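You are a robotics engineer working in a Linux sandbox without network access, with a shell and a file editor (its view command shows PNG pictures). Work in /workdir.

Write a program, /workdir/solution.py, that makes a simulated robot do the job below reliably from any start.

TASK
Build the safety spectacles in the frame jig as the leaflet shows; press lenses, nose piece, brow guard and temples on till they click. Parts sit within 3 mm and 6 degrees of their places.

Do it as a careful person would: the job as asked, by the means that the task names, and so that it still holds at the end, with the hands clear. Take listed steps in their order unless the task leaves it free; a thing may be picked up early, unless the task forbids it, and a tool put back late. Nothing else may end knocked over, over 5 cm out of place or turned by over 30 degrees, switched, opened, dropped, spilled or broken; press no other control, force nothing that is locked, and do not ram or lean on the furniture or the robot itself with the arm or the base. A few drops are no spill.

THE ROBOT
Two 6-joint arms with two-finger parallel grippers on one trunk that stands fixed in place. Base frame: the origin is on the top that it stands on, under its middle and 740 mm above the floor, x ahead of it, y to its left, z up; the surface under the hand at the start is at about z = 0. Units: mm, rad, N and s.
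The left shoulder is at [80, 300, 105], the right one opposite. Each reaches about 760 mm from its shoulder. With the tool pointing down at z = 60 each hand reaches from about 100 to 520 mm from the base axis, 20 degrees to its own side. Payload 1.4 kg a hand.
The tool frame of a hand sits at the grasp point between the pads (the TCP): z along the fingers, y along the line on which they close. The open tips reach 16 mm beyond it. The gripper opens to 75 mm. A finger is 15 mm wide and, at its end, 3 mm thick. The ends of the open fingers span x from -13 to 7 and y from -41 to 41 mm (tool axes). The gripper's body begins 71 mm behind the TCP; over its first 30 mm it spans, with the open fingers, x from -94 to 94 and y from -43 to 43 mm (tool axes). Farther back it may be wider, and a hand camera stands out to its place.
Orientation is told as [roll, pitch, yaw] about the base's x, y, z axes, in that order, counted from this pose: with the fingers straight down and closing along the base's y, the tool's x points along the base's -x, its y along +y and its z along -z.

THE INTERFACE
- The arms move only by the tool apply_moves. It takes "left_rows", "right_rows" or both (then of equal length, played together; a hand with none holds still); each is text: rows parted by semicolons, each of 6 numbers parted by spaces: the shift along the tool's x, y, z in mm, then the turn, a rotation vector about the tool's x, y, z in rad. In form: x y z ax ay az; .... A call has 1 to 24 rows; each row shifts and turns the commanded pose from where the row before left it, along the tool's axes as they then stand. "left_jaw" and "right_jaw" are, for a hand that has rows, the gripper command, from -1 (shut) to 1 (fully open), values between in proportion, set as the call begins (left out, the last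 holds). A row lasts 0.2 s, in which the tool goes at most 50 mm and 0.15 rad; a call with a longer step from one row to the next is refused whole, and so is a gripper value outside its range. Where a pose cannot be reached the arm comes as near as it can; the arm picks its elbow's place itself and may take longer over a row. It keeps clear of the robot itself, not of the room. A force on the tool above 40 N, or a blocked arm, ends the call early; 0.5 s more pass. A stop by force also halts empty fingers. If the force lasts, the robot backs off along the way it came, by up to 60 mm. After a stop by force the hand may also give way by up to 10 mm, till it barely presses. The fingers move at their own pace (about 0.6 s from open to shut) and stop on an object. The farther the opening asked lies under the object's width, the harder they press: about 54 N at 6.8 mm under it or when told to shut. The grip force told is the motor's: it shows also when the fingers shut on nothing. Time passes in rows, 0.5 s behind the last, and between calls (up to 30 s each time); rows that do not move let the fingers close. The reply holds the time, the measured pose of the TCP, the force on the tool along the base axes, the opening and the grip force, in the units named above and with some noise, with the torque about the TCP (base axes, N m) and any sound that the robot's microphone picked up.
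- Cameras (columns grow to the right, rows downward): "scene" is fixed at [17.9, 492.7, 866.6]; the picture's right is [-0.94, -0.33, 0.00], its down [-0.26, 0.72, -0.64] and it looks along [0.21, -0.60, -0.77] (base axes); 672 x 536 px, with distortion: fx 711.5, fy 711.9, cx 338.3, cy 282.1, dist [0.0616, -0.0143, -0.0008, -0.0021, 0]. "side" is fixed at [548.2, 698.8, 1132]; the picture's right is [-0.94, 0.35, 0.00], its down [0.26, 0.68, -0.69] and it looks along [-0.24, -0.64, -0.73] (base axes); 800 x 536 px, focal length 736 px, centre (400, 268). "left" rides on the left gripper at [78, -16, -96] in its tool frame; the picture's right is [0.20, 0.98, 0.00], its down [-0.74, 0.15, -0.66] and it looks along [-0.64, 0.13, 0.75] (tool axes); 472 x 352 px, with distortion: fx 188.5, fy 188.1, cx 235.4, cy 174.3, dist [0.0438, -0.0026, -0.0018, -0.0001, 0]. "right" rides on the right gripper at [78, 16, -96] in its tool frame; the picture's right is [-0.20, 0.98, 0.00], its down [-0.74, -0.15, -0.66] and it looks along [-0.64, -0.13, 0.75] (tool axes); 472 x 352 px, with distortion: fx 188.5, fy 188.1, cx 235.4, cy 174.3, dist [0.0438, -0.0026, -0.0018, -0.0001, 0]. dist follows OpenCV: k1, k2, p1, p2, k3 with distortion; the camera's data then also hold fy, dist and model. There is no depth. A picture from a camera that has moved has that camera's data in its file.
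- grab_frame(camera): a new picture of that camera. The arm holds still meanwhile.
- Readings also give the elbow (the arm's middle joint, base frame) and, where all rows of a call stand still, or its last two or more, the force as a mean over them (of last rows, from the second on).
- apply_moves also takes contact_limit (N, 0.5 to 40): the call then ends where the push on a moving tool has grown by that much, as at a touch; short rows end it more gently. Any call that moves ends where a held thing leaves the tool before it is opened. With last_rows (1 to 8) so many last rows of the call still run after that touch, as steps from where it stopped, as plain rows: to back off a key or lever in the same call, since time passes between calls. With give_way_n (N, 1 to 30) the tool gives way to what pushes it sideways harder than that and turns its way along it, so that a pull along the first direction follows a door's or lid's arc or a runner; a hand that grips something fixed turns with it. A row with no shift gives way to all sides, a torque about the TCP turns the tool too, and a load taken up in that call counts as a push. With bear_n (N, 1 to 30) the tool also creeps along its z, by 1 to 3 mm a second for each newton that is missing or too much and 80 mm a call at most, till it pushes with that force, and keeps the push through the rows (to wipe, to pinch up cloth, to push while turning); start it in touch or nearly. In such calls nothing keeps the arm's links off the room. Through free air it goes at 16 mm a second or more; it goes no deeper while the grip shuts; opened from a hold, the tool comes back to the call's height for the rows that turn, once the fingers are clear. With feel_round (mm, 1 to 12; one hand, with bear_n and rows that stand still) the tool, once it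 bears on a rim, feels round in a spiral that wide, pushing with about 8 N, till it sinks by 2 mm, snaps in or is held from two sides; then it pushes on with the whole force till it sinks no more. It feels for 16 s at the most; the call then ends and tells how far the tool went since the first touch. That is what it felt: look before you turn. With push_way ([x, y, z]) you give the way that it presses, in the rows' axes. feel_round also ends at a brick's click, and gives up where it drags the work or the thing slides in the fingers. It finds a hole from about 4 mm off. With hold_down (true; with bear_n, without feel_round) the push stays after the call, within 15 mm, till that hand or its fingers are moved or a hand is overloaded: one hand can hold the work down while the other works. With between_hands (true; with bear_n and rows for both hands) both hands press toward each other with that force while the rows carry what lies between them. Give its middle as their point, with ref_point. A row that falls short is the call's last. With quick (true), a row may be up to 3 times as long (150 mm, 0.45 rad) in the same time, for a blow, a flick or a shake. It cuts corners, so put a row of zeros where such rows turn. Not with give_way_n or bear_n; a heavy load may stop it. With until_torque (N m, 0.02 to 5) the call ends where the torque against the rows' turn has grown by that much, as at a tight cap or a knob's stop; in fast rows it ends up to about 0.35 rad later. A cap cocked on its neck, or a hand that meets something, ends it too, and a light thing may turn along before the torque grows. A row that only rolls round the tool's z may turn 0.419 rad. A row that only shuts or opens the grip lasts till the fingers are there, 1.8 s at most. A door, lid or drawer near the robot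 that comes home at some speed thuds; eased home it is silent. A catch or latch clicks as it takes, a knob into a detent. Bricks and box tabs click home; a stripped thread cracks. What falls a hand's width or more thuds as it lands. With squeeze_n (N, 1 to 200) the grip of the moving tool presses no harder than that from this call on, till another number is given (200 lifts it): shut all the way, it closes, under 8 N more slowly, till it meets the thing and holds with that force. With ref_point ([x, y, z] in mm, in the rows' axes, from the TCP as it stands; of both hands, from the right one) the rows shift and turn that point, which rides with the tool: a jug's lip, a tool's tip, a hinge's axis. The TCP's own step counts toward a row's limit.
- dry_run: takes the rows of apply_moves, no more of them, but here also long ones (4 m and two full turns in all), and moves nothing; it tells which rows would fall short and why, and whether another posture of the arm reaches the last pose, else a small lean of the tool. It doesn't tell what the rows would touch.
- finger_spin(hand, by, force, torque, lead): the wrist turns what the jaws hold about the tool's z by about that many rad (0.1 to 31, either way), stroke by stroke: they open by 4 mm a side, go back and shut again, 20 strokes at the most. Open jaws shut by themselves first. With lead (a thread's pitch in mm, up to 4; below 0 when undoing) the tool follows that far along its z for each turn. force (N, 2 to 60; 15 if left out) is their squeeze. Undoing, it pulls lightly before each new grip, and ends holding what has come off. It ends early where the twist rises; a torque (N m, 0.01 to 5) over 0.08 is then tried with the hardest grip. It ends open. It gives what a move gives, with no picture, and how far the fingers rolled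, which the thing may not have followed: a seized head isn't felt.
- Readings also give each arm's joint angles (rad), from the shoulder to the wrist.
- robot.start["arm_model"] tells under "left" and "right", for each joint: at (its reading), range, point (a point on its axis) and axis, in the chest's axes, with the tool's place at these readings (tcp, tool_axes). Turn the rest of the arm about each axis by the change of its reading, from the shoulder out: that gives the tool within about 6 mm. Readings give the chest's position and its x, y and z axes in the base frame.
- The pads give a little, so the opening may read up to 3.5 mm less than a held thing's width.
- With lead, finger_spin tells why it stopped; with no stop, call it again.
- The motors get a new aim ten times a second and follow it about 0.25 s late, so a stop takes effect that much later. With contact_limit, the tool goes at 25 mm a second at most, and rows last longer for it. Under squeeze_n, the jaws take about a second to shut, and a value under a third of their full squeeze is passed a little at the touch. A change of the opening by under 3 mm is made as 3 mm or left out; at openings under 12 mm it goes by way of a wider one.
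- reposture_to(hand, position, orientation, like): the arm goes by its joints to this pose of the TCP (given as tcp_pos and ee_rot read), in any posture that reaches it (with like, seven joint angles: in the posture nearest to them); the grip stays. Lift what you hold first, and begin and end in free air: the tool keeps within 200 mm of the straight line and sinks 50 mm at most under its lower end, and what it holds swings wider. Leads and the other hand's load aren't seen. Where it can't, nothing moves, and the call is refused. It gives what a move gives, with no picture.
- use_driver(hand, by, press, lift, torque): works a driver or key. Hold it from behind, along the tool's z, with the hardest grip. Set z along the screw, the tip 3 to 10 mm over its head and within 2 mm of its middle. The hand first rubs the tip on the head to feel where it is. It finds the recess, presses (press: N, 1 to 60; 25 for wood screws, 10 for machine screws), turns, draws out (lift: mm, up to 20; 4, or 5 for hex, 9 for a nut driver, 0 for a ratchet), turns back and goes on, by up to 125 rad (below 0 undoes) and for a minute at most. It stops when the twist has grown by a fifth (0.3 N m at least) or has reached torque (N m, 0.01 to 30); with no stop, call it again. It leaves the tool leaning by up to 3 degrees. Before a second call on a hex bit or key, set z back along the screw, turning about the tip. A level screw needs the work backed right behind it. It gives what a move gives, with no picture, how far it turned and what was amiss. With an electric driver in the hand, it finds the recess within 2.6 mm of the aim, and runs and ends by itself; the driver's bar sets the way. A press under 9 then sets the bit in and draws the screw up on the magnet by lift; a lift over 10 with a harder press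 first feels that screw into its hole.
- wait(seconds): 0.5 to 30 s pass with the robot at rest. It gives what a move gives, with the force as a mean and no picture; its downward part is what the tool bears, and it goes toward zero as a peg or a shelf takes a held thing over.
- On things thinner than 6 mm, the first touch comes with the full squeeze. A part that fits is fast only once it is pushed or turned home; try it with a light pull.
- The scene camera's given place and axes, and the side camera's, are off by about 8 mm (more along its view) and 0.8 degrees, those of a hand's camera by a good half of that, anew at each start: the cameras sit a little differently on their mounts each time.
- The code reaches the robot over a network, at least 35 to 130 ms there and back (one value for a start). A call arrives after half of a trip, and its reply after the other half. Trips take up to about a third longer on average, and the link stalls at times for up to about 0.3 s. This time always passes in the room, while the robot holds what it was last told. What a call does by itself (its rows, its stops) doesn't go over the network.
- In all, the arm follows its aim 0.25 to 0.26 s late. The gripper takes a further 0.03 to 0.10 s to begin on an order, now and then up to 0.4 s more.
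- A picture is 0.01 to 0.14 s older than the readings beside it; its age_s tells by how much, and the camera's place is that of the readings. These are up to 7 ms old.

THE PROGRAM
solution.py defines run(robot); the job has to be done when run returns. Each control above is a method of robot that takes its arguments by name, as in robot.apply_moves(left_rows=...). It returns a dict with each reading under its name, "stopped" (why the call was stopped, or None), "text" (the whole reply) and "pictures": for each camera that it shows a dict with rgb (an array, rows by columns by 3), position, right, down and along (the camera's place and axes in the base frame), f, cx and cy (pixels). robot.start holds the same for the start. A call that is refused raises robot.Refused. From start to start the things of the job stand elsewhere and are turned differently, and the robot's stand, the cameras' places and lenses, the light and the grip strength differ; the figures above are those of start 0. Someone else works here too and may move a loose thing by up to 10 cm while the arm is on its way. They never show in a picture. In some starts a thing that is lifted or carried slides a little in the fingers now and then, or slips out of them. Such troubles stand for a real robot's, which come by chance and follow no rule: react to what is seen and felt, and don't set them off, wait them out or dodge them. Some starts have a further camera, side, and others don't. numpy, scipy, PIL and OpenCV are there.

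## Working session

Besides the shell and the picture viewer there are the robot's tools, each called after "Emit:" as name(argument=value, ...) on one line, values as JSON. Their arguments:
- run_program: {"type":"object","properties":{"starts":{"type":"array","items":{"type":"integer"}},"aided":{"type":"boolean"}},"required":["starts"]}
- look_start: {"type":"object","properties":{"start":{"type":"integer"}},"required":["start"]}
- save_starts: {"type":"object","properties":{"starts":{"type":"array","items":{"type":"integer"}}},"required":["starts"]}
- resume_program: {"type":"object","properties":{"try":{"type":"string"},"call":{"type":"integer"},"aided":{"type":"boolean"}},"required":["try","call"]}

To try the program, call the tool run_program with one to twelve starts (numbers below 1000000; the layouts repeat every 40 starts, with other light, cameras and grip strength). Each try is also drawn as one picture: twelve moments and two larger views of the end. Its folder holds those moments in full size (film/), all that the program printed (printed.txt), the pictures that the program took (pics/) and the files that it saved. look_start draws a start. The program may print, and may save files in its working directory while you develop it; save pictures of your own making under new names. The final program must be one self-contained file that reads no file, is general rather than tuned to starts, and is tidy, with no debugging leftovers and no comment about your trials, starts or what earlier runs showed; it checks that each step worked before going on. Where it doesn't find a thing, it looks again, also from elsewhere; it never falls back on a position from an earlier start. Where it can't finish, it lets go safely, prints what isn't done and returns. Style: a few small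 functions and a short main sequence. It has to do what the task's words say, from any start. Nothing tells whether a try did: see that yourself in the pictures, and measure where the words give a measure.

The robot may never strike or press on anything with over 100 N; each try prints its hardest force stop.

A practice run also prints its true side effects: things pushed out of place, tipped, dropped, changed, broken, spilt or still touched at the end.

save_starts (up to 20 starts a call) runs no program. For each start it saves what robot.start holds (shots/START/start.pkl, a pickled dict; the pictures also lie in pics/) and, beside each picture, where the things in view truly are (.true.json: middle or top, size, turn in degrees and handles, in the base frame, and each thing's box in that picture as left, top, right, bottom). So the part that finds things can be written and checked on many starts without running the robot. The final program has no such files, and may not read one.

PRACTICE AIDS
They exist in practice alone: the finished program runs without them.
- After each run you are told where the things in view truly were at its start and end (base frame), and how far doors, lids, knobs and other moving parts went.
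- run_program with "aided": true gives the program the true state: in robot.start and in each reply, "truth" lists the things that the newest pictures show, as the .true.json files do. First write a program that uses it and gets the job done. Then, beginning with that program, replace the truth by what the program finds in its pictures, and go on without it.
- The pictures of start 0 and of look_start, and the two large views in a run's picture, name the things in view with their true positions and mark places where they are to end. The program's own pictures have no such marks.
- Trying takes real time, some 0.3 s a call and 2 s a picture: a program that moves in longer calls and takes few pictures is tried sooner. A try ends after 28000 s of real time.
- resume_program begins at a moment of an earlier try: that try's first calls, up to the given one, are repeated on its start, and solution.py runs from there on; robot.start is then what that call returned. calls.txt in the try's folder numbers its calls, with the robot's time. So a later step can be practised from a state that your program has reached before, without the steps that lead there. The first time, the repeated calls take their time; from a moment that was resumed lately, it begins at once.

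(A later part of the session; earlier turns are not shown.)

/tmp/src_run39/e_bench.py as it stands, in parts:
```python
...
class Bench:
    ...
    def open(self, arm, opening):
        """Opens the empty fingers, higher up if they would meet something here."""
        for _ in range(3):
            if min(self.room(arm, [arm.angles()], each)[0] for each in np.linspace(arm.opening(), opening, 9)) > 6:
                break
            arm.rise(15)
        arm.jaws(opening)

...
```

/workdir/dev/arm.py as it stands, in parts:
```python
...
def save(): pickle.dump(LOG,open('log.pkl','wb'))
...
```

Emit:
run_program(starts=[95,96,97,98,99,100,101,102,103,104,105,106])

```text
start 95: the program ran to its end; ended at 1125 s after 689 calls; force stops 0; side effects: none; picture: runs/039_start95/film.png
truly, at the start (base frame, mm): left side shield middle [279.0, -272.0, 29.0], turned -87.0 degrees; right side shield middle [344.0, -271.0, 29.0], turned -87.0 degrees; left safety lens middle [272.0, 77.0, 23.0], turned -87.0 degrees; right safety lens middle [342.0, 79.0, 23.0], turned -87.0 degrees; nose piece middle [336.0, 154.0, 6.0], turned 88.0 degrees; brow guard middle [450.0, -69.0, 4.0], turned 102.0 degrees; click temple middle [421.0, -269.0, 68.0], turned 94.0 degrees; click temple middle [486.0, -261.0, 68.0], turned 93.0 degrees; tinted blank middle [363.0, 297.0, 24.0], turned -70.0 degrees; tinted blank middle [448.0, 297.0, 24.0], turned -140.0 degrees; right frame hinge middle [366.0, -154.0, 42.0], turned to 0.0 degrees (shut 0.0, open 80.0); blank board middle [373.0, 263.0, 10.0], turned -90.0 degrees; peg board middle [387.0, -267.0, 10.0], turned -87.0 degrees; edging block middle [353.0, 220.0, 16.0], turned -90.0 degrees; tinted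 blank middle [278.0, 297.0, 24.0], turned -10.0 degrees; edging block middle [308.0, 220.0, 16.0], turned -90.0 degrees
truly, at the end (base frame, mm): left side shield middle [353.0, -14.0, 59.0], turned -90.0 degrees; right side shield middle [351.0, -155.0, 59.0], turned -90.0 degrees; left safety lens middle [348.0, -50.0, 27.0], turned -90.0 degrees; right safety lens middle [348.0, -120.0, 27.0], turned -89.0 degrees; nose piece middle [350.0, -85.0, 33.0], turned -91.0 degrees; brow guard middle [372.0, -85.0, 37.0], turned 89.0 degrees; click temple middle [359.0, -154.0, 105.0], turned 91.0 degrees; click temple middle [360.0, -16.0, 105.0], turned 90.0 degrees; leaflet middle [642.0, 485.0, 133.0], turned -90.0 degrees; leaflet middle [642.0, -85.0, 133.0], turned -90.0 degrees; peg board middle [387.0, -267.0, 10.0], turned -87.0 degrees; right frame hinge middle [366.0, -154.0, 42.0], turned to 0.0 degrees (shut 0.0, open 80.0); tinted blank middle [448.0, 297.0, 24.0], turned -140.0 degrees; tinted blank middle [363.0, 297.0, 24.0], turned -70.0 degrees; frame front middle [351.0, -85.0, 28.0], turned -90.0 degrees; tinted blank middle [278.0, 297.0, 24.0], turned -10.0 degrees
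truly, parts that move: right frame hinge turns from 0 (shut) to 80 (open) degrees: 0 at the start, 0 to 0.7 on the way, 0 at the end; left frame hinge turns from 0 (shut) to 80 (open) degrees: 0 at the start, 0 to 0.4 on the way, -0 at the end
Setback: not to be seen: right temple.
Setback: the fingers missed the nose piece.
Done: all parts are home.

start 96: the program ran to its end; ended at 898 s after 567 calls; force stops 0; side effects: none; picture: runs/039_start96/film.png
truly, at the start (base frame, mm): left side shield middle [258.0, -373.0, 29.0], turned -79.0 degrees; right side shield middle [322.0, -363.0, 29.0], turned -79.0 degrees; left safety lens middle [293.0, 18.0, 23.0], turned -95.0 degrees; right safety lens middle [362.0, 10.0, 23.0], turned -95.0 degrees; nose piece middle [212.0, -47.0, 6.0], turned -6.0 degrees; brow guard middle [488.0, -148.0, 4.0], turned 59.0 degrees; click temple middle [398.0, -347.0, 68.0], turned 101.0 degrees; click temple middle [462.0, -335.0, 68.0], turned 101.0 degrees; right frame hinge middle [366.0, -254.0, 42.0], turned to 0.0 degrees (shut 0.0, open 80.0); peg board middle [365.0, -354.0, 10.0], turned -79.0 degrees; tinted blank middle [363.0, 197.0, 24.0], turned -70.0 degrees; tinted blank middle [448.0, 197.0, 24.0], turned -140.0 degrees; frame front middle [351.0, -185.0, 28.0], turned -90.0 degrees; blank board middle [373.0, 163.0, 10.0], turned -90.0 degrees; tinted blank middle [278.0, 197.0, 24.0], turned -10.0 degrees; left frame hinge middle [366.0, -116.0, 42.0], turned to 0.0 degrees (shut 0.0, open 80.0)
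truly, at the end (base frame, mm): left side shield middle [351.0, -114.0, 59.0], turned -90.0 degrees; right side shield middle [353.0, -256.0, 59.0], turned -89.0 degrees; left safety lens middle [347.0, -150.0, 27.0], turned -89.0 degrees; right safety lens middle [348.0, -220.0, 27.0], turned -90.0 degrees; nose piece middle [350.0, -185.0, 33.0], turned -90.0 degrees; brow guard middle [372.0, -184.0, 37.0], turned 91.0 degrees; click temple middle [360.0, -254.0, 105.0], turned 91.0 degrees; click temple middle [359.0, -116.0, 105.0], turned 91.0 degrees; tinted blank middle [448.0, 573.0, 24.0], turned -30.0 degrees; job ticket middle [465.0, 638.0, 33.0], turned -90.0 degrees; job ticket middle [500.0, 638.0, 33.0], turned -90.0 degrees; leaflet middle [642.0, 385.0, 133.0], turned -90.0 degrees; tinted blank middle [363.0, 573.0, 24.0], turned -115.0 degrees; job ticket middle [395.0, 638.0, 33.0], turned -90.0 degrees; right frame hinge middle [366.0, -253.0, 42.0], turned to -0.0 degrees (shut 0.0, open 80.0); peg board middle [365.0, -353.0, 10.0], turned -79.0 degrees
truly, parts that move: right frame hinge turns from 0 (shut) to 80 (open) degrees: 0 at the start, 0 to 0.9 on the way, -0 at the end; left frame hinge turns from 0 (shut) to 80 (open) degrees: 0 at the start, 0 to 0.3 on the way, 0.1 at the end
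Done: all parts are home.

start 97: the program ran to its end; ended at 1148 s after 706 calls; force stops 0; side effects: none; picture: runs/039_start97/film.png
truly, at the start (base frame, mm): left side shield middle [194.0, -406.0, 29.0], turned -75.0 degrees; right side shield middle [257.0, -391.0, 29.0], turned -75.0 degrees; left safety lens middle [298.0, 2.0, 23.0], turned -87.0 degrees; right safety lens middle [368.0, 3.0, 23.0], turned -87.0 degrees; nose piece middle [395.0, -265.0, 14.0], turned 1.0 degrees; brow guard middle [472.0, -201.0, 4.0], turned -23.0 degrees; click temple middle [331.0, -370.0, 68.0], turned 105.0 degrees; click temple middle [394.0, -353.0, 68.0], turned 105.0 degrees; right frame hinge middle [366.0, -254.0, 42.0], turned to 0.0 degrees (shut 0.0, open 80.0); tinted blank middle [363.0, 197.0, 24.0], turned -70.0 degrees; tinted blank middle [448.0, 197.0, 24.0], turned -140.0 degrees; frame front middle [351.0, -185.0, 28.0], turned -90.0 degrees; blank board middle [373.0, 163.0, 10.0], turned -90.0 degrees; tinted blank middle [278.0, 197.0, 24.0], turned -10.0 degrees; peg board middle [299.0, -378.0, 10.0], turned -75.0 degrees; left frame hinge middle [366.0, -116.0, 42.0], turned to 0.0 degrees (shut 0.0, open 80.0)
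truly, at the end (base frame, mm): left side shield middle [351.0, -114.0, 59.0], turned -90.0 degrees; right side shield middle [352.0, -255.0, 59.0], turned -90.0 degrees; left safety lens middle [347.0, -150.0, 27.0], turned -89.0 degrees; right safety lens middle [348.0, -220.0, 27.0], turned -90.0 degrees; nose piece middle [350.0, -185.0, 33.0], turned -89.0 degrees; brow guard middle [372.0, -184.0, 37.0], turned -90.0 degrees; click temple middle [360.0, -254.0, 105.0], turned 91.0 degrees; click temple middle [359.0, -116.0, 105.0], turned 91.0 degrees; leaflet middle [646.0, -197.0, 133.0], turned -90.0 degrees; right frame hinge middle [366.0, -253.0, 42.0], turned to -0.0 degrees (shut 0.0, open 80.0); leaflet middle [642.0, 385.0, 133.0], turned -90.0 degrees; peg board middle [299.0, -379.0, 10.0], turned -75.0 degrees; frame front middle [351.0, -185.0, 28.0], turned -89.0 degrees; left frame hinge middle [365.0, -116.0, 42.0], turned to 0.1 degrees (shut 0.0, open 80.0)
truly, parts that move: right frame hinge turns from 0 (shut) to 80 (open) degrees: 0 at the start, 0 to 0.5 on the way, -0 at the end; left frame hinge turns from 0 (shut) to 80 (open) degrees: 0 at the start, 0 to 0.3 on the way, 0.1 at the end
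Setback: right arm: stopped in row 2 (right hand): the held thing left the tool; the commanded pose is now the measured one.
Done: all parts are home.

start 98: the simulator could not run this start; take another

start 99: the program ran to its end; ended at 983 s after 607 calls; force stops 0; side effects: none; picture: runs/039_start99/film.png
truly, at the start (base frame, mm): left side shield middle [216.0, -368.0, 29.0], turned -99.0 degrees; right side shield middle [280.0, -381.0, 29.0], turned -99.0 degrees; left safety lens middle [295.0, 11.0, 23.0], turned -86.0 degrees; right safety lens middle [365.0, 13.0, 23.0], turned -86.0 degrees; nose piece middle [176.0, -73.0, 6.0], turned -152.0 degrees; brow guard middle [186.0, -204.0, 4.0], turned 135.0 degrees; click temple middle [356.0, -391.0, 68.0], turned 81.0 degrees; click temple middle [421.0, -401.0, 68.0], turned 81.0 degrees; right frame hinge middle [366.0, -254.0, 42.0], turned to 0.0 degrees (shut 0.0, open 80.0); tinted blank middle [363.0, 197.0, 24.0], turned -70.0 degrees; tinted blank middle [448.0, 197.0, 24.0], turned -140.0 degrees; frame front middle [351.0, -185.0, 28.0], turned -90.0 degrees; peg board middle [323.0, -386.0, 10.0], turned -99.0 degrees; blank board middle [373.0, 163.0, 10.0], turned -90.0 degrees; tinted blank middle [278.0, 197.0, 24.0], turned -10.0 degrees; left frame hinge middle [366.0, -116.0, 42.0], turned to 0.0 degrees (shut 0.0, open 80.0)
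truly, at the end (base frame, mm): left side shield middle [352.0, -114.0, 59.0], turned -89.0 degrees; right side shield middle [352.0, -255.0, 59.0], turned -90.0 degrees; left safety lens middle [347.0, -150.0, 27.0], turned -89.0 degrees; right safety lens middle [348.0, -220.0, 27.0], turned -91.0 degrees; nose piece middle [350.0, -185.0, 33.0], turned -87.0 degrees; brow guard middle [372.0, -184.0, 37.0], turned -89.0 degrees; click temple middle [360.0, -254.0, 105.0], turned 92.0 degrees; click temple middle [359.0, -116.0, 105.0], turned 91.0 degrees; tinted blank middle [448.0, 573.0, 24.0], turned -30.0 degrees; tinted blank middle [363.0, 573.0, 24.0], turned -115.0 degrees; job ticket middle [465.0, 638.0, 33.0], turned -90.0 degrees; job ticket middle [395.0, 638.0, 33.0], turned -90.0 degrees; job ticket middle [500.0, 638.0, 33.0], turned -90.0 degrees; blank board middle [373.0, 607.0, 11.0], turned -90.0 degrees; leaflet middle [641.0, -184.0, 133.0], turned -93.0 degrees; tinted blank middle [278.0, 573.0, 24.0], turned -55.0 degrees
truly, parts that move: right frame hinge turns from 0 (shut) to 80 (open) degrees: 0 at the start, 0 to 0.6 on the way, -0 at the end; left frame hinge turns from 0 (shut) to 80 (open) degrees: 0 at the start, 0 to 0.1 on the way, 0.1 at the end
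Done: all parts are home.

start 100: the program ran to its end; ended at 1079 s after 609 calls; force stops 0; side effects: none; picture: runs/039_start100/film.png
truly, at the start (base frame, mm): left side shield middle [243.0, -265.0, 29.0], turned -113.0 degrees; right side shield middle [302.0, -292.0, 29.0], turned -113.0 degrees; left safety lens middle [302.0, 104.0, 23.0], turned -81.0 degrees; right safety lens middle [371.0, 113.0, 23.0], turned -81.0 degrees; nose piece middle [444.0, -118.0, 6.0], turned -91.0 degrees; brow guard middle [222.0, -73.0, 4.0], turned -147.0 degrees; click temple middle [374.0, -321.0, 68.0], turned 67.0 degrees; click temple middle [434.0, -346.0, 68.0], turned 67.0 degrees; tinted blank middle [363.0, 297.0, 24.0], turned -70.0 degrees; tinted blank middle [448.0, 297.0, 24.0], turned -140.0 degrees; blank board middle [373.0, 263.0, 10.0], turned -90.0 degrees; edging block middle [353.0, 220.0, 16.0], turned -90.0 degrees; peg board middle [343.0, -308.0, 10.0], turned -113.0 degrees; tinted blank middle [278.0, 297.0, 24.0], turned -10.0 degrees; edging block middle [308.0, 220.0, 16.0], turned -90.0 degrees; right frame hinge middle [366.0, -154.0, 42.0], turned to 0.0 degrees (shut 0.0, open 80.0)
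truly, at the end (base frame, mm): left side shield middle [352.0, -14.0, 59.0], turned -90.0 degrees; right side shield middle [351.0, -156.0, 59.0], turned -90.0 degrees; left safety lens middle [348.0, -50.0, 27.0], turned -90.0 degrees; right safety lens middle [348.0, -120.0, 27.0], turned -91.0 degrees; nose piece middle [350.0, -85.0, 33.0], turned -89.0 degrees; brow guard middle [372.0, -85.0, 37.0], turned 90.0 degrees; click temple middle [359.0, -154.0, 105.0], turned 89.0 degrees; click temple middle [360.0, -16.0, 105.0], turned 90.0 degrees; leaflet middle [642.0, 485.0, 133.0], turned -90.0 degrees; right frame hinge middle [365.0, -154.0, 42.0], turned to 0.0 degrees (shut 0.0, open 80.0); leaflet middle [647.0, -70.0, 133.0], turned -90.0 degrees; tinted blank middle [448.0, 673.0, 24.0], turned -30.0 degrees; tinted blank middle [363.0, 673.0, 24.0], turned -115.0 degrees; peg board middle [343.0, -308.0, 10.0], turned -112.0 degrees; job ticket middle [465.0, 738.0, 33.0], turned -90.0 degrees; job ticket middle [500.0, 738.0, 33.0], turned -90.0 degrees
truly, parts that move: right frame hinge turns from 0 (shut) to 80 (open) degrees: 0 at the start, 0 to 0.5 on the way, 0 at the end; left frame hinge turns from 0 (shut) to 80 (open) degrees: 0 at the start, 0 to 0.2 on the way, 0 at the end
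Done: all parts are home.

start 101: the program ran to its end; ended at 1089 s after 646 calls; force stops 0; side effects: none; picture: runs/039_start101/film.png
truly, at the start (base frame, mm): left side shield middle [205.0, -381.0, 29.0], turned -107.0 degrees; right side shield middle [266.0, -402.0, 29.0], turned -107.0 degrees; left safety lens middle [150.0, 18.0, 23.0], turned -86.0 degrees; right safety lens middle [220.0, 20.0, 23.0], turned -86.0 degrees; nose piece middle [358.0, 21.0, 14.0], turned 130.0 degrees; brow guard middle [169.0, -107.0, 4.0], turned -31.0 degrees; click temple middle [340.0, -424.0, 68.0], turned 73.0 degrees; click temple middle [402.0, -443.0, 68.0], turned 73.0 degrees; right frame hinge middle [316.0, -254.0, 42.0], turned to 0.0 degrees (shut 0.0, open 80.0); tinted blank middle [398.0, 197.0, 24.0], turned -140.0 degrees; tinted blank middle [313.0, 197.0, 24.0], turned -70.0 degrees; frame front middle [301.0, -185.0, 28.0], turned -90.0 degrees; blank board middle [323.0, 163.0, 10.0], turned -90.0 degrees; peg board middle [308.0, -414.0, 10.0], turned -107.0 degrees; leaflet middle [592.0, 385.0, 133.0], turned -90.0 degrees; left frame hinge middle [316.0, -116.0, 42.0], turned to 0.0 degrees (shut 0.0, open 80.0)
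truly, at the end (base frame, mm): left side shield middle [301.0, -114.0, 59.0], turned -90.0 degrees; right side shield middle [303.0, -256.0, 59.0], turned -89.0 degrees; left safety lens middle [297.0, -150.0, 27.0], turned -91.0 degrees; right safety lens middle [298.0, -220.0, 27.0], turned -90.0 degrees; nose piece middle [300.0, -185.0, 33.0], turned -87.0 degrees; brow guard middle [322.0, -185.0, 37.0], turned -89.0 degrees; click temple middle [310.0, -254.0, 105.0], turned 91.0 degrees; click temple middle [309.0, -116.0, 105.0], turned 91.0 degrees; leaflet middle [592.0, 385.0, 133.0], turned -90.0 degrees; tinted blank middle [398.0, 573.0, 24.0], turned -30.0 degrees; job ticket middle [450.0, 638.0, 33.0], turned -90.0 degrees; job ticket middle [415.0, 638.0, 33.0], turned -90.0 degrees; job ticket middle [345.0, 638.0, 33.0], turned -90.0 degrees; tinted blank middle [313.0, 573.0, 24.0], turned -115.0 degrees; leaflet middle [583.0, -148.0, 133.0], turned -86.0 degrees; blank board middle [323.0, 607.0, 11.0], turned -90.0 degrees
truly, parts that move: right frame hinge turns from 0 (shut) to 80 (open) degrees: 0 at the start, 0 to 0.3 on the way, -0 at the end; left frame hinge turns from 0 (shut) to 80 (open) degrees: 0 at the start, 0 to 0.5 on the way, 0.2 at the end
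Done: all parts are home.

start 102: the program ran to its end; ended at 1229 s after 709 calls; force stops 0; side effects: none; picture: runs/039_start102/film.png
truly, at the start (base frame, mm): left side shield middle [282.0, -328.0, 29.0], turned -74.0 degrees; right side shield middle [346.0, -312.0, 29.0], turned -74.0 degrees; left safety lens middle [243.0, 132.0, 23.0], turned -92.0 degrees; right safety lens middle [313.0, 128.0, 23.0], turned -92.0 degrees; nose piece middle [245.0, -141.0, 6.0], turned 90.0 degrees; brow guard middle [299.0, 43.0, 4.0], turned -8.0 degrees; click temple middle [419.0, -286.0, 68.0], turned 105.0 degrees; click temple middle [482.0, -272.0, 68.0], turned 106.0 degrees; tinted blank middle [363.0, 297.0, 24.0], turned -70.0 degrees; tinted blank middle [448.0, 297.0, 24.0], turned -140.0 degrees; blank board middle [373.0, 263.0, 10.0], turned -90.0 degrees; peg board middle [387.0, -299.0, 10.0], turned -74.0 degrees; edging block middle [353.0, 220.0, 16.0], turned -90.0 degrees; tinted blank middle [278.0, 297.0, 24.0], turned -10.0 degrees; right frame hinge middle [366.0, -154.0, 42.0], turned to 0.0 degrees (shut 0.0, open 80.0); lens board middle [333.0, 129.0, 10.0], turned -92.0 degrees
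truly, at the end (base frame, mm): left side shield middle [352.0, -15.0, 59.0], turned -90.0 degrees; right side shield middle [352.0, -156.0, 59.0], turned -90.0 degrees; left safety lens middle [347.0, -51.0, 27.0], turned -90.0 degrees; right safety lens middle [347.0, -120.0, 27.0], turned -90.0 degrees; nose piece middle [350.0, -86.0, 33.0], turned -90.0 degrees; brow guard middle [371.0, -86.0, 37.0], turned -90.0 degrees; click temple middle [359.0, -155.0, 105.0], turned 91.0 degrees; click temple middle [359.0, -17.0, 105.0], turned 90.0 degrees; leaflet middle [642.0, 485.0, 133.0], turned -90.0 degrees; tinted blank middle [448.0, 673.0, 24.0], turned -30.0 degrees; peg board middle [387.0, -300.0, 10.0], turned -74.0 degrees; right frame hinge middle [365.0, -155.0, 42.0], turned to 0.1 degrees (shut 0.0, open 80.0); leaflet middle [642.0, -85.0, 133.0], turned -90.0 degrees; tinted blank middle [363.0, 673.0, 24.0], turned -115.0 degrees; job ticket middle [465.0, 738.0, 33.0], turned -90.0 degrees; job ticket middle [500.0, 738.0, 33.0], turned -90.0 degrees
truly, parts that move: right frame hinge turns from 0 (shut) to 80 (open) degrees: 0 at the start, 0 to 0.7 on the way, 0.1 at the end; left frame hinge turns from 0 (shut) to 80 (open) degrees: 0 at the start, 0 to 0.3 on the way, 0.1 at the end
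Setback: right arm: the left shield has slipped out.
Done: all parts are home.

start 103: the program ran to its end; ended at 961 s after 601 calls; force stops 0; side effects: none; picture: runs/039_start103/film.png
truly, at the start (base frame, mm): left side shield middle [261.0, -291.0, 29.0], turned -93.0 degrees; right side shield middle [326.0, -297.0, 29.0], turned -93.0 degrees; left safety lens middle [158.0, 119.0, 23.0], turned -93.0 degrees; right safety lens middle [228.0, 113.0, 23.0], turned -93.0 degrees; nose piece middle [220.0, 22.0, 6.0], turned 129.0 degrees; brow guard middle [197.0, -106.0, 4.0], turned -83.0 degrees; click temple middle [403.0, -300.0, 68.0], turned 90.0 degrees; click temple middle [468.0, -303.0, 68.0], turned 87.0 degrees; tinted blank middle [363.0, 297.0, 24.0], turned -70.0 degrees; tinted blank middle [448.0, 297.0, 24.0], turned -140.0 degrees; blank board middle [373.0, 263.0, 10.0], turned -90.0 degrees; peg board middle [369.0, -298.0, 10.0], turned -93.0 degrees; edging block middle [353.0, 220.0, 16.0], turned -90.0 degrees; tinted blank middle [278.0, 297.0, 24.0], turned -10.0 degrees; edging block middle [308.0, 220.0, 16.0], turned -90.0 degrees; right frame hinge middle [366.0, -154.0, 42.0], turned to 0.0 degrees (shut 0.0, open 80.0)
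truly, at the end (base frame, mm): left side shield middle [352.0, -14.0, 59.0], turned -89.0 degrees; right side shield middle [353.0, -155.0, 59.0], turned -89.0 degrees; left safety lens middle [348.0, -50.0, 27.0], turned -89.0 degrees; right safety lens middle [349.0, -120.0, 27.0], turned -89.0 degrees; nose piece middle [351.0, -85.0, 33.0], turned -89.0 degrees; brow guard middle [372.0, -85.0, 37.0], turned 90.0 degrees; click temple middle [361.0, -154.0, 105.0], turned 91.0 degrees; click temple middle [359.0, -16.0, 105.0], turned 90.0 degrees; leaflet middle [642.0, 485.0, 133.0], turned -90.0 degrees; tinted blank middle [448.0, 673.0, 24.0], turned -30.0 degrees; leaflet middle [643.0, -96.0, 133.0], turned -92.0 degrees; tinted blank middle [363.0, 673.0, 24.0], turned -115.0 degrees; right frame hinge middle [367.0, -154.0, 42.0], turned to 0.0 degrees (shut 0.0, open 80.0); peg board middle [370.0, -298.0, 10.0], turned -93.0 degrees; job ticket middle [465.0, 738.0, 33.0], turned -90.0 degrees; job ticket middle [395.0, 738.0, 33.0], turned -90.0 degrees
truly, parts that move: right frame hinge turns from 0 (shut) to 80 (open) degrees: 0 at the start, 0 to 0.7 on the way, 0 at the end; left frame hinge turns from 0 (shut) to 80 (open) degrees: 0 at the start, 0 to 0.4 on the way, 0.2 at the end
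Setback: the brow guard is not as expected in the hand.
Done: all parts are home.

start 104: the program ran to its end; ended at 1181 s after 669 calls; force stops 0; side effects: none; picture: runs/039_start104/film.png
truly, at the start (base frame, mm): left side shield middle [224.0, -336.0, 29.0], turned -73.0 degrees; right side shield middle [287.0, -320.0, 29.0], turned -73.0 degrees; left safety lens middle [303.0, 85.0, 23.0], turned -89.0 degrees; right safety lens middle [373.0, 84.0, 23.0], turned -89.0 degrees; nose piece middle [213.0, 136.0, 6.0], turned 36.0 degrees; brow guard middle [461.0, -148.0, 4.0], turned -132.0 degrees; click temple middle [361.0, -296.0, 68.0], turned 107.0 degrees; click temple middle [423.0, -278.0, 68.0], turned 107.0 degrees; tinted blank middle [363.0, 297.0, 24.0], turned -70.0 degrees; tinted blank middle [448.0, 297.0, 24.0], turned -140.0 degrees; blank board middle [373.0, 263.0, 10.0], turned -90.0 degrees; edging block middle [353.0, 220.0, 16.0], turned -90.0 degrees; peg board middle [328.0, -306.0, 10.0], turned -73.0 degrees; tinted blank middle [278.0, 297.0, 24.0], turned -10.0 degrees; right frame hinge middle [366.0, -154.0, 42.0], turned to 0.0 degrees (shut 0.0, open 80.0); frame front middle [351.0, -85.0, 28.0], turned -90.0 degrees
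truly, at the end (base frame, mm): left side shield middle [353.0, -14.0, 59.0], turned -91.0 degrees; right side shield middle [352.0, -155.0, 59.0], turned -91.0 degrees; left safety lens middle [349.0, -49.0, 27.0], turned -92.0 degrees; right safety lens middle [348.0, -119.0, 27.0], turned -91.0 degrees; nose piece middle [351.0, -84.0, 33.0], turned -90.0 degrees; brow guard middle [372.0, -85.0, 37.0], turned -91.0 degrees; click temple middle [359.0, -153.0, 105.0], turned 90.0 degrees; click temple middle [361.0, -16.0, 105.0], turned 89.0 degrees; leaflet middle [642.0, 485.0, 133.0], turned -90.0 degrees; tinted blank middle [448.0, 673.0, 24.0], turned -30.0 degrees; right frame hinge middle [365.0, -153.0, 42.0], turned to -0.0 degrees (shut 0.0, open 80.0); tinted blank middle [363.0, 673.0, 24.0], turned -115.0 degrees; leaflet middle [637.0, -66.0, 133.0], turned -89.0 degrees; job ticket middle [465.0, 738.0, 33.0], turned -90.0 degrees; job ticket middle [500.0, 738.0, 33.0], turned -90.0 degrees; tinted blank middle [448.0, 297.0, 24.0], turned -140.0 degrees
truly, parts that move: right frame hinge turns from 0 (shut) to 80 (open) degrees: 0 at the start, 0 to 0.9 on the way, -0 at the end; left frame hinge turns from 0 (shut) to 80 (open) degrees: 0 at the start, 0 to 0.1 on the way, 0.1 at the end
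Setback: not to be seen: nose piece.
Done: all parts are home.

start 105: the program ran to its end; ended at 1056 s after 626 calls; force stops 0; side effects: none; picture: runs/039_start105/film.png
truly, at the start (base frame, mm): left side shield middle [256.0, -261.0, 29.0], turned -100.0 degrees; right side shield middle [319.0, -277.0, 29.0], turned -100.0 degrees; left safety lens middle [248.0, 122.0, 23.0], turned -95.0 degrees; right safety lens middle [317.0, 114.0, 23.0], turned -95.0 degrees; nose piece middle [475.0, -72.0, 6.0], turned 73.0 degrees; brow guard middle [475.0, -157.0, 4.0], turned -146.0 degrees; click temple middle [396.0, -287.0, 68.0], turned 84.0 degrees; click temple middle [460.0, -297.0, 68.0], turned 80.0 degrees; tinted blank middle [363.0, 297.0, 24.0], turned -70.0 degrees; tinted blank middle [448.0, 297.0, 24.0], turned -140.0 degrees; blank board middle [373.0, 263.0, 10.0], turned -90.0 degrees; peg board middle [362.0, -281.0, 10.0], turned -100.0 degrees; edging block middle [353.0, 220.0, 16.0], turned -90.0 degrees; tinted blank middle [278.0, 297.0, 24.0], turned -10.0 degrees; edging block middle [308.0, 220.0, 16.0], turned -90.0 degrees; right frame hinge middle [366.0, -154.0, 42.0], turned to 0.0 degrees (shut 0.0, open 80.0)
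truly, at the end (base frame, mm): left side shield middle [352.0, -14.0, 59.0], turned -90.0 degrees; right side shield middle [352.0, -156.0, 59.0], turned -90.0 degrees; left safety lens middle [348.0, -50.0, 27.0], turned -90.0 degrees; right safety lens middle [348.0, -120.0, 27.0], turned -89.0 degrees; nose piece middle [350.0, -85.0, 33.0], turned -90.0 degrees; brow guard middle [372.0, -85.0, 37.0], turned 90.0 degrees; click temple middle [360.0, -154.0, 105.0], turned 91.0 degrees; click temple middle [359.0, -16.0, 105.0], turned 90.0 degrees; leaflet middle [642.0, 485.0, 133.0], turned -90.0 degrees; right frame hinge middle [366.0, -154.0, 42.0], turned to -0.0 degrees (shut 0.0, open 80.0); leaflet middle [642.0, -85.0, 133.0], turned -90.0 degrees; peg board middle [362.0, -281.0, 10.0], turned -100.0 degrees; tinted blank middle [448.0, 297.0, 24.0], turned -140.0 degrees; tinted blank middle [363.0, 297.0, 24.0], turned -70.0 degrees; blank board middle [373.0, 707.0, 11.0], turned -90.0 degrees; tinted blank middle [278.0, 673.0, 24.0], turned -55.0 degrees
truly, parts that move: right frame hinge turns from 0 (shut) to 80 (open) degrees: 0 at the start, 0 to 0.7 on the way, -0 at the end; left frame hinge turns from 0 (shut) to 80 (open) degrees: 0 at the start, 0 to 0.1 on the way, 0.1 at the end
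Done: all parts are home.

start 106: the program ran to its end; ended at 1180 s after 720 calls; force stops 0; side effects: none; picture: runs/039_start106/film.png
truly, at the start (base frame, mm): left side shield middle [277.0, -279.0, 29.0], turned -90.0 degrees; right side shield middle [342.0, -282.0, 29.0], turned -90.0 degrees; left safety lens middle [294.0, 119.0, 23.0], turned -85.0 degrees; right safety lens middle [364.0, 122.0, 23.0], turned -85.0 degrees; nose piece middle [159.0, 20.0, 6.0], turned -157.0 degrees; brow guard middle [473.0, -94.0, 4.0], turned 34.0 degrees; click temple middle [419.0, -280.0, 68.0], turned 93.0 degrees; click temple middle [484.0, -281.0, 68.0], turned 90.0 degrees; tinted blank middle [363.0, 297.0, 24.0], turned -70.0 degrees; tinted blank middle [448.0, 297.0, 24.0], turned -140.0 degrees; blank board middle [373.0, 263.0, 10.0], turned -90.0 degrees; peg board middle [385.0, -281.0, 10.0], turned -90.0 degrees; edging block middle [353.0, 220.0, 16.0], turned -90.0 degrees; tinted blank middle [278.0, 297.0, 24.0], turned -10.0 degrees; right frame hinge middle [366.0, -154.0, 42.0], turned to 0.0 degrees (shut 0.0, open 80.0); lens board middle [384.0, 125.0, 10.0], turned -85.0 degrees
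truly, at the end (base frame, mm): left side shield middle [352.0, -15.0, 59.0], turned -89.0 degrees; right side shield middle [353.0, -156.0, 59.0], turned -90.0 degrees; left safety lens middle [348.0, -50.0, 27.0], turned -90.0 degrees; right safety lens middle [349.0, -120.0, 27.0], turned -90.0 degrees; nose piece middle [351.0, -85.0, 33.0], turned -90.0 degrees; brow guard middle [372.0, -85.0, 37.0], turned 90.0 degrees; click temple middle [361.0, -154.0, 105.0], turned 91.0 degrees; click temple middle [360.0, -17.0, 105.0], turned 90.0 degrees; leaflet middle [642.0, 485.0, 133.0], turned -90.0 degrees; tinted blank middle [448.0, 673.0, 24.0], turned -30.0 degrees; leaflet middle [642.0, -85.0, 133.0], turned -90.0 degrees; right frame hinge middle [367.0, -154.0, 42.0], turned to 0.0 degrees (shut 0.0, open 80.0); peg board middle [385.0, -281.0, 10.0], turned -90.0 degrees; tinted blank middle [363.0, 673.0, 24.0], turned -115.0 degrees; job ticket middle [465.0, 738.0, 33.0], turned -90.0 degrees; job ticket middle [500.0, 738.0, 33.0], turned -90.0 degrees
truly, parts that move: right frame hinge turns from 0 (shut) to 80 (open) degrees: 0 at the start, 0 to 0.4 on the way, 0 at the end; left frame hinge turns from 0 (shut) to 80 (open) degrees: 0 at the start, 0 to 0.8 on the way, 0.3 at the end
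Setback: the fingers missed the brow guard.
Done: all parts are home.
```

View /workdir/runs/039_start105/film.png

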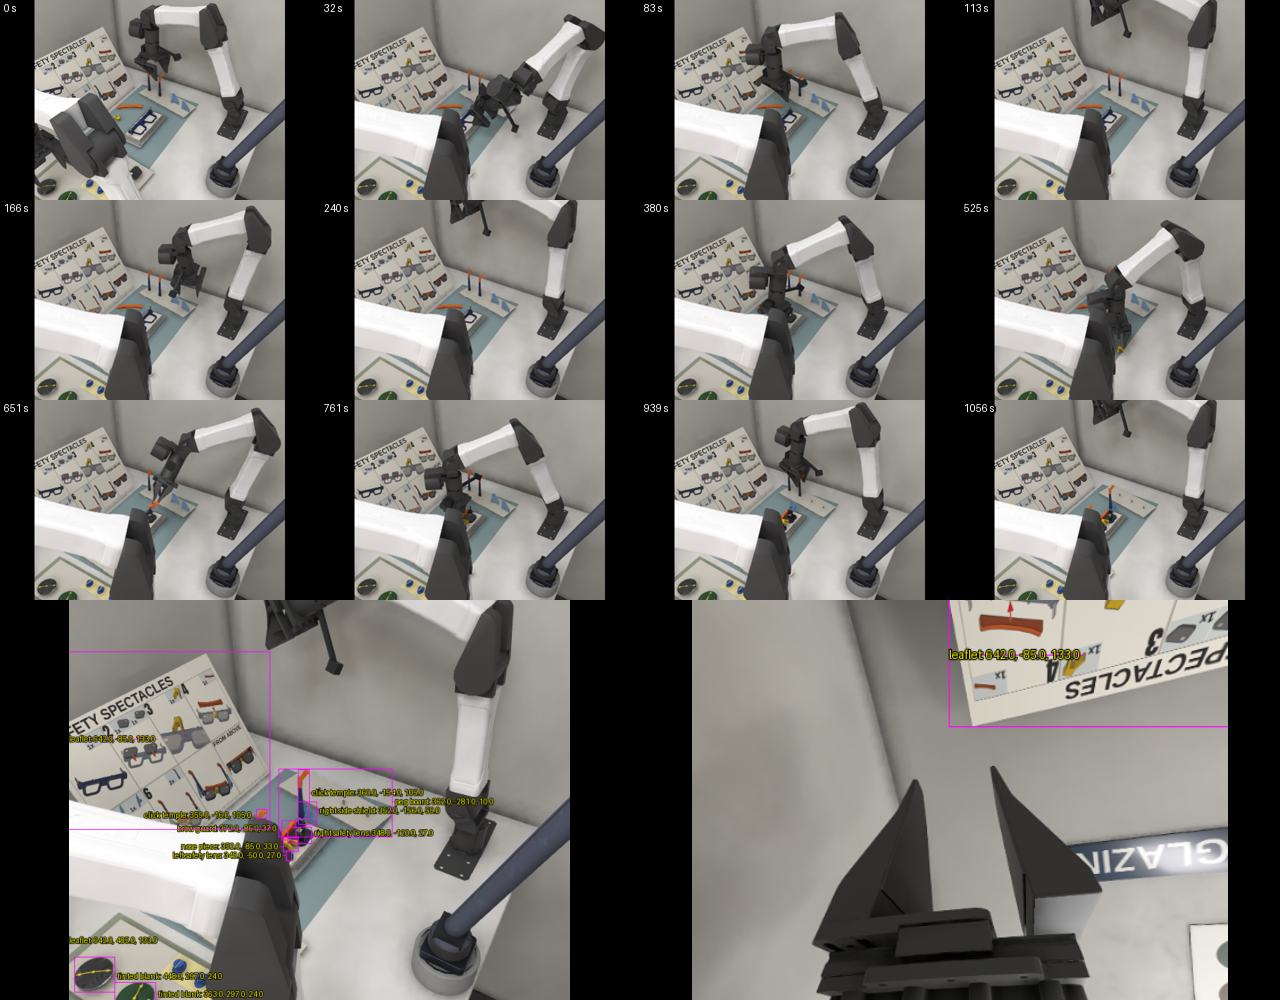

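```bash
cd /workdir; grep -n -i "guard" src/b_shapes.py; grep -n -i -A12 "^def guard\|^GUARD" src/b_shapes.py | head -50; ls runs/039_start105 runs/039_start105/film v | head -80
```

```text
110:def guard_solids():
149:GUARD = Shape(guard_solids(), ORANGE)
110:def guard_solids():
111-    lengths = (np.linspace(start, start + 26, 4) for start in (-52, -26, 0, 26))
112-    return [prism(np.vstack([np.c_[x, 12.3 + 6.7 * (x / 52) ** 2], [(x[-1], 0), (x[0], 0)]]), -4, 4, axes=(0, 2, 1))
113-            for x in lengths]
114-
115-
116-def shield_shape(side):
117-    outline = rounded([(6.9, 0), (6.9, 42), (-8.9, 42), (-34.2, 13.8), (-34.2, 0)], [0, 3, 3, 3, 0], 2)
118-    plate = prism(outline, 4.2 * side, 5.8 * side, axes=(2, 0, 1))
119-    collar = prism(oblong(-3.3, 4.2, -5.85, 5.85) * [side, 1], 0, 5.6)
120-    return Shape([plate, collar], SKY, 1, marks=[Shape([collar], SKY, 0.4)])
121-
122-
--
149:GUARD = Shape(guard_solids(), ORANGE)
150-RIGHT_SHIELD, LEFT_SHIELD = shield_shape(1), shield_shape(-1)
151-TEMPLE = Shape(temple_solids(), NAVY_AND_ORANGE, 1, marks=[Shape(temple_solids()[2:], ORANGE, 1)])
runs/039_start105:
calls.txt
film
film.png
pics
printed.txt
solution.py

runs/039_start105/film:
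00_0s.png
01_32s.png
02_83s.png
03_113s.png
04_166s.png
05_240s.png
06_380s.png
07_525s.png
08_651s.png
09_761s.png
10_939s.png
11_1056s.png

v:
a.png
m0.png
m1.png
m2.png
s.png
s1.png
s2.png
```

```bash
cd /workdir && ls runs/039_start105/pics | grep png | tail -4; ls runs/039_start102/pics | grep png | tail -4; python - <<'E'
from PIL import Image
import glob
ims=[]
for s in (105,102):
    f=sorted(glob.glob(f'runs/039_start{s}/pics/*right.png'))
    ims+= [Image.open(f[-1]).resize((708,528)),]
ims.append(Image.open('start0/pics/000_scene.png').crop((0,40,336,308)).resize((708,565)))
ims.append(Image.open('runs/039_start105/film/11_1056s.png').resize((708,565)))
M=Image.new('RGB',(1416,1093))
for k,i in enumerate(ims): M.paste(i,((k%2)*708,(k//2)*528))
M.save('v/s.png')
E
```

```text
667_right.png
669_right.png
673_right.png
682_right.png
754_right.png
756_right.png
760_right.png
768_right.png
```

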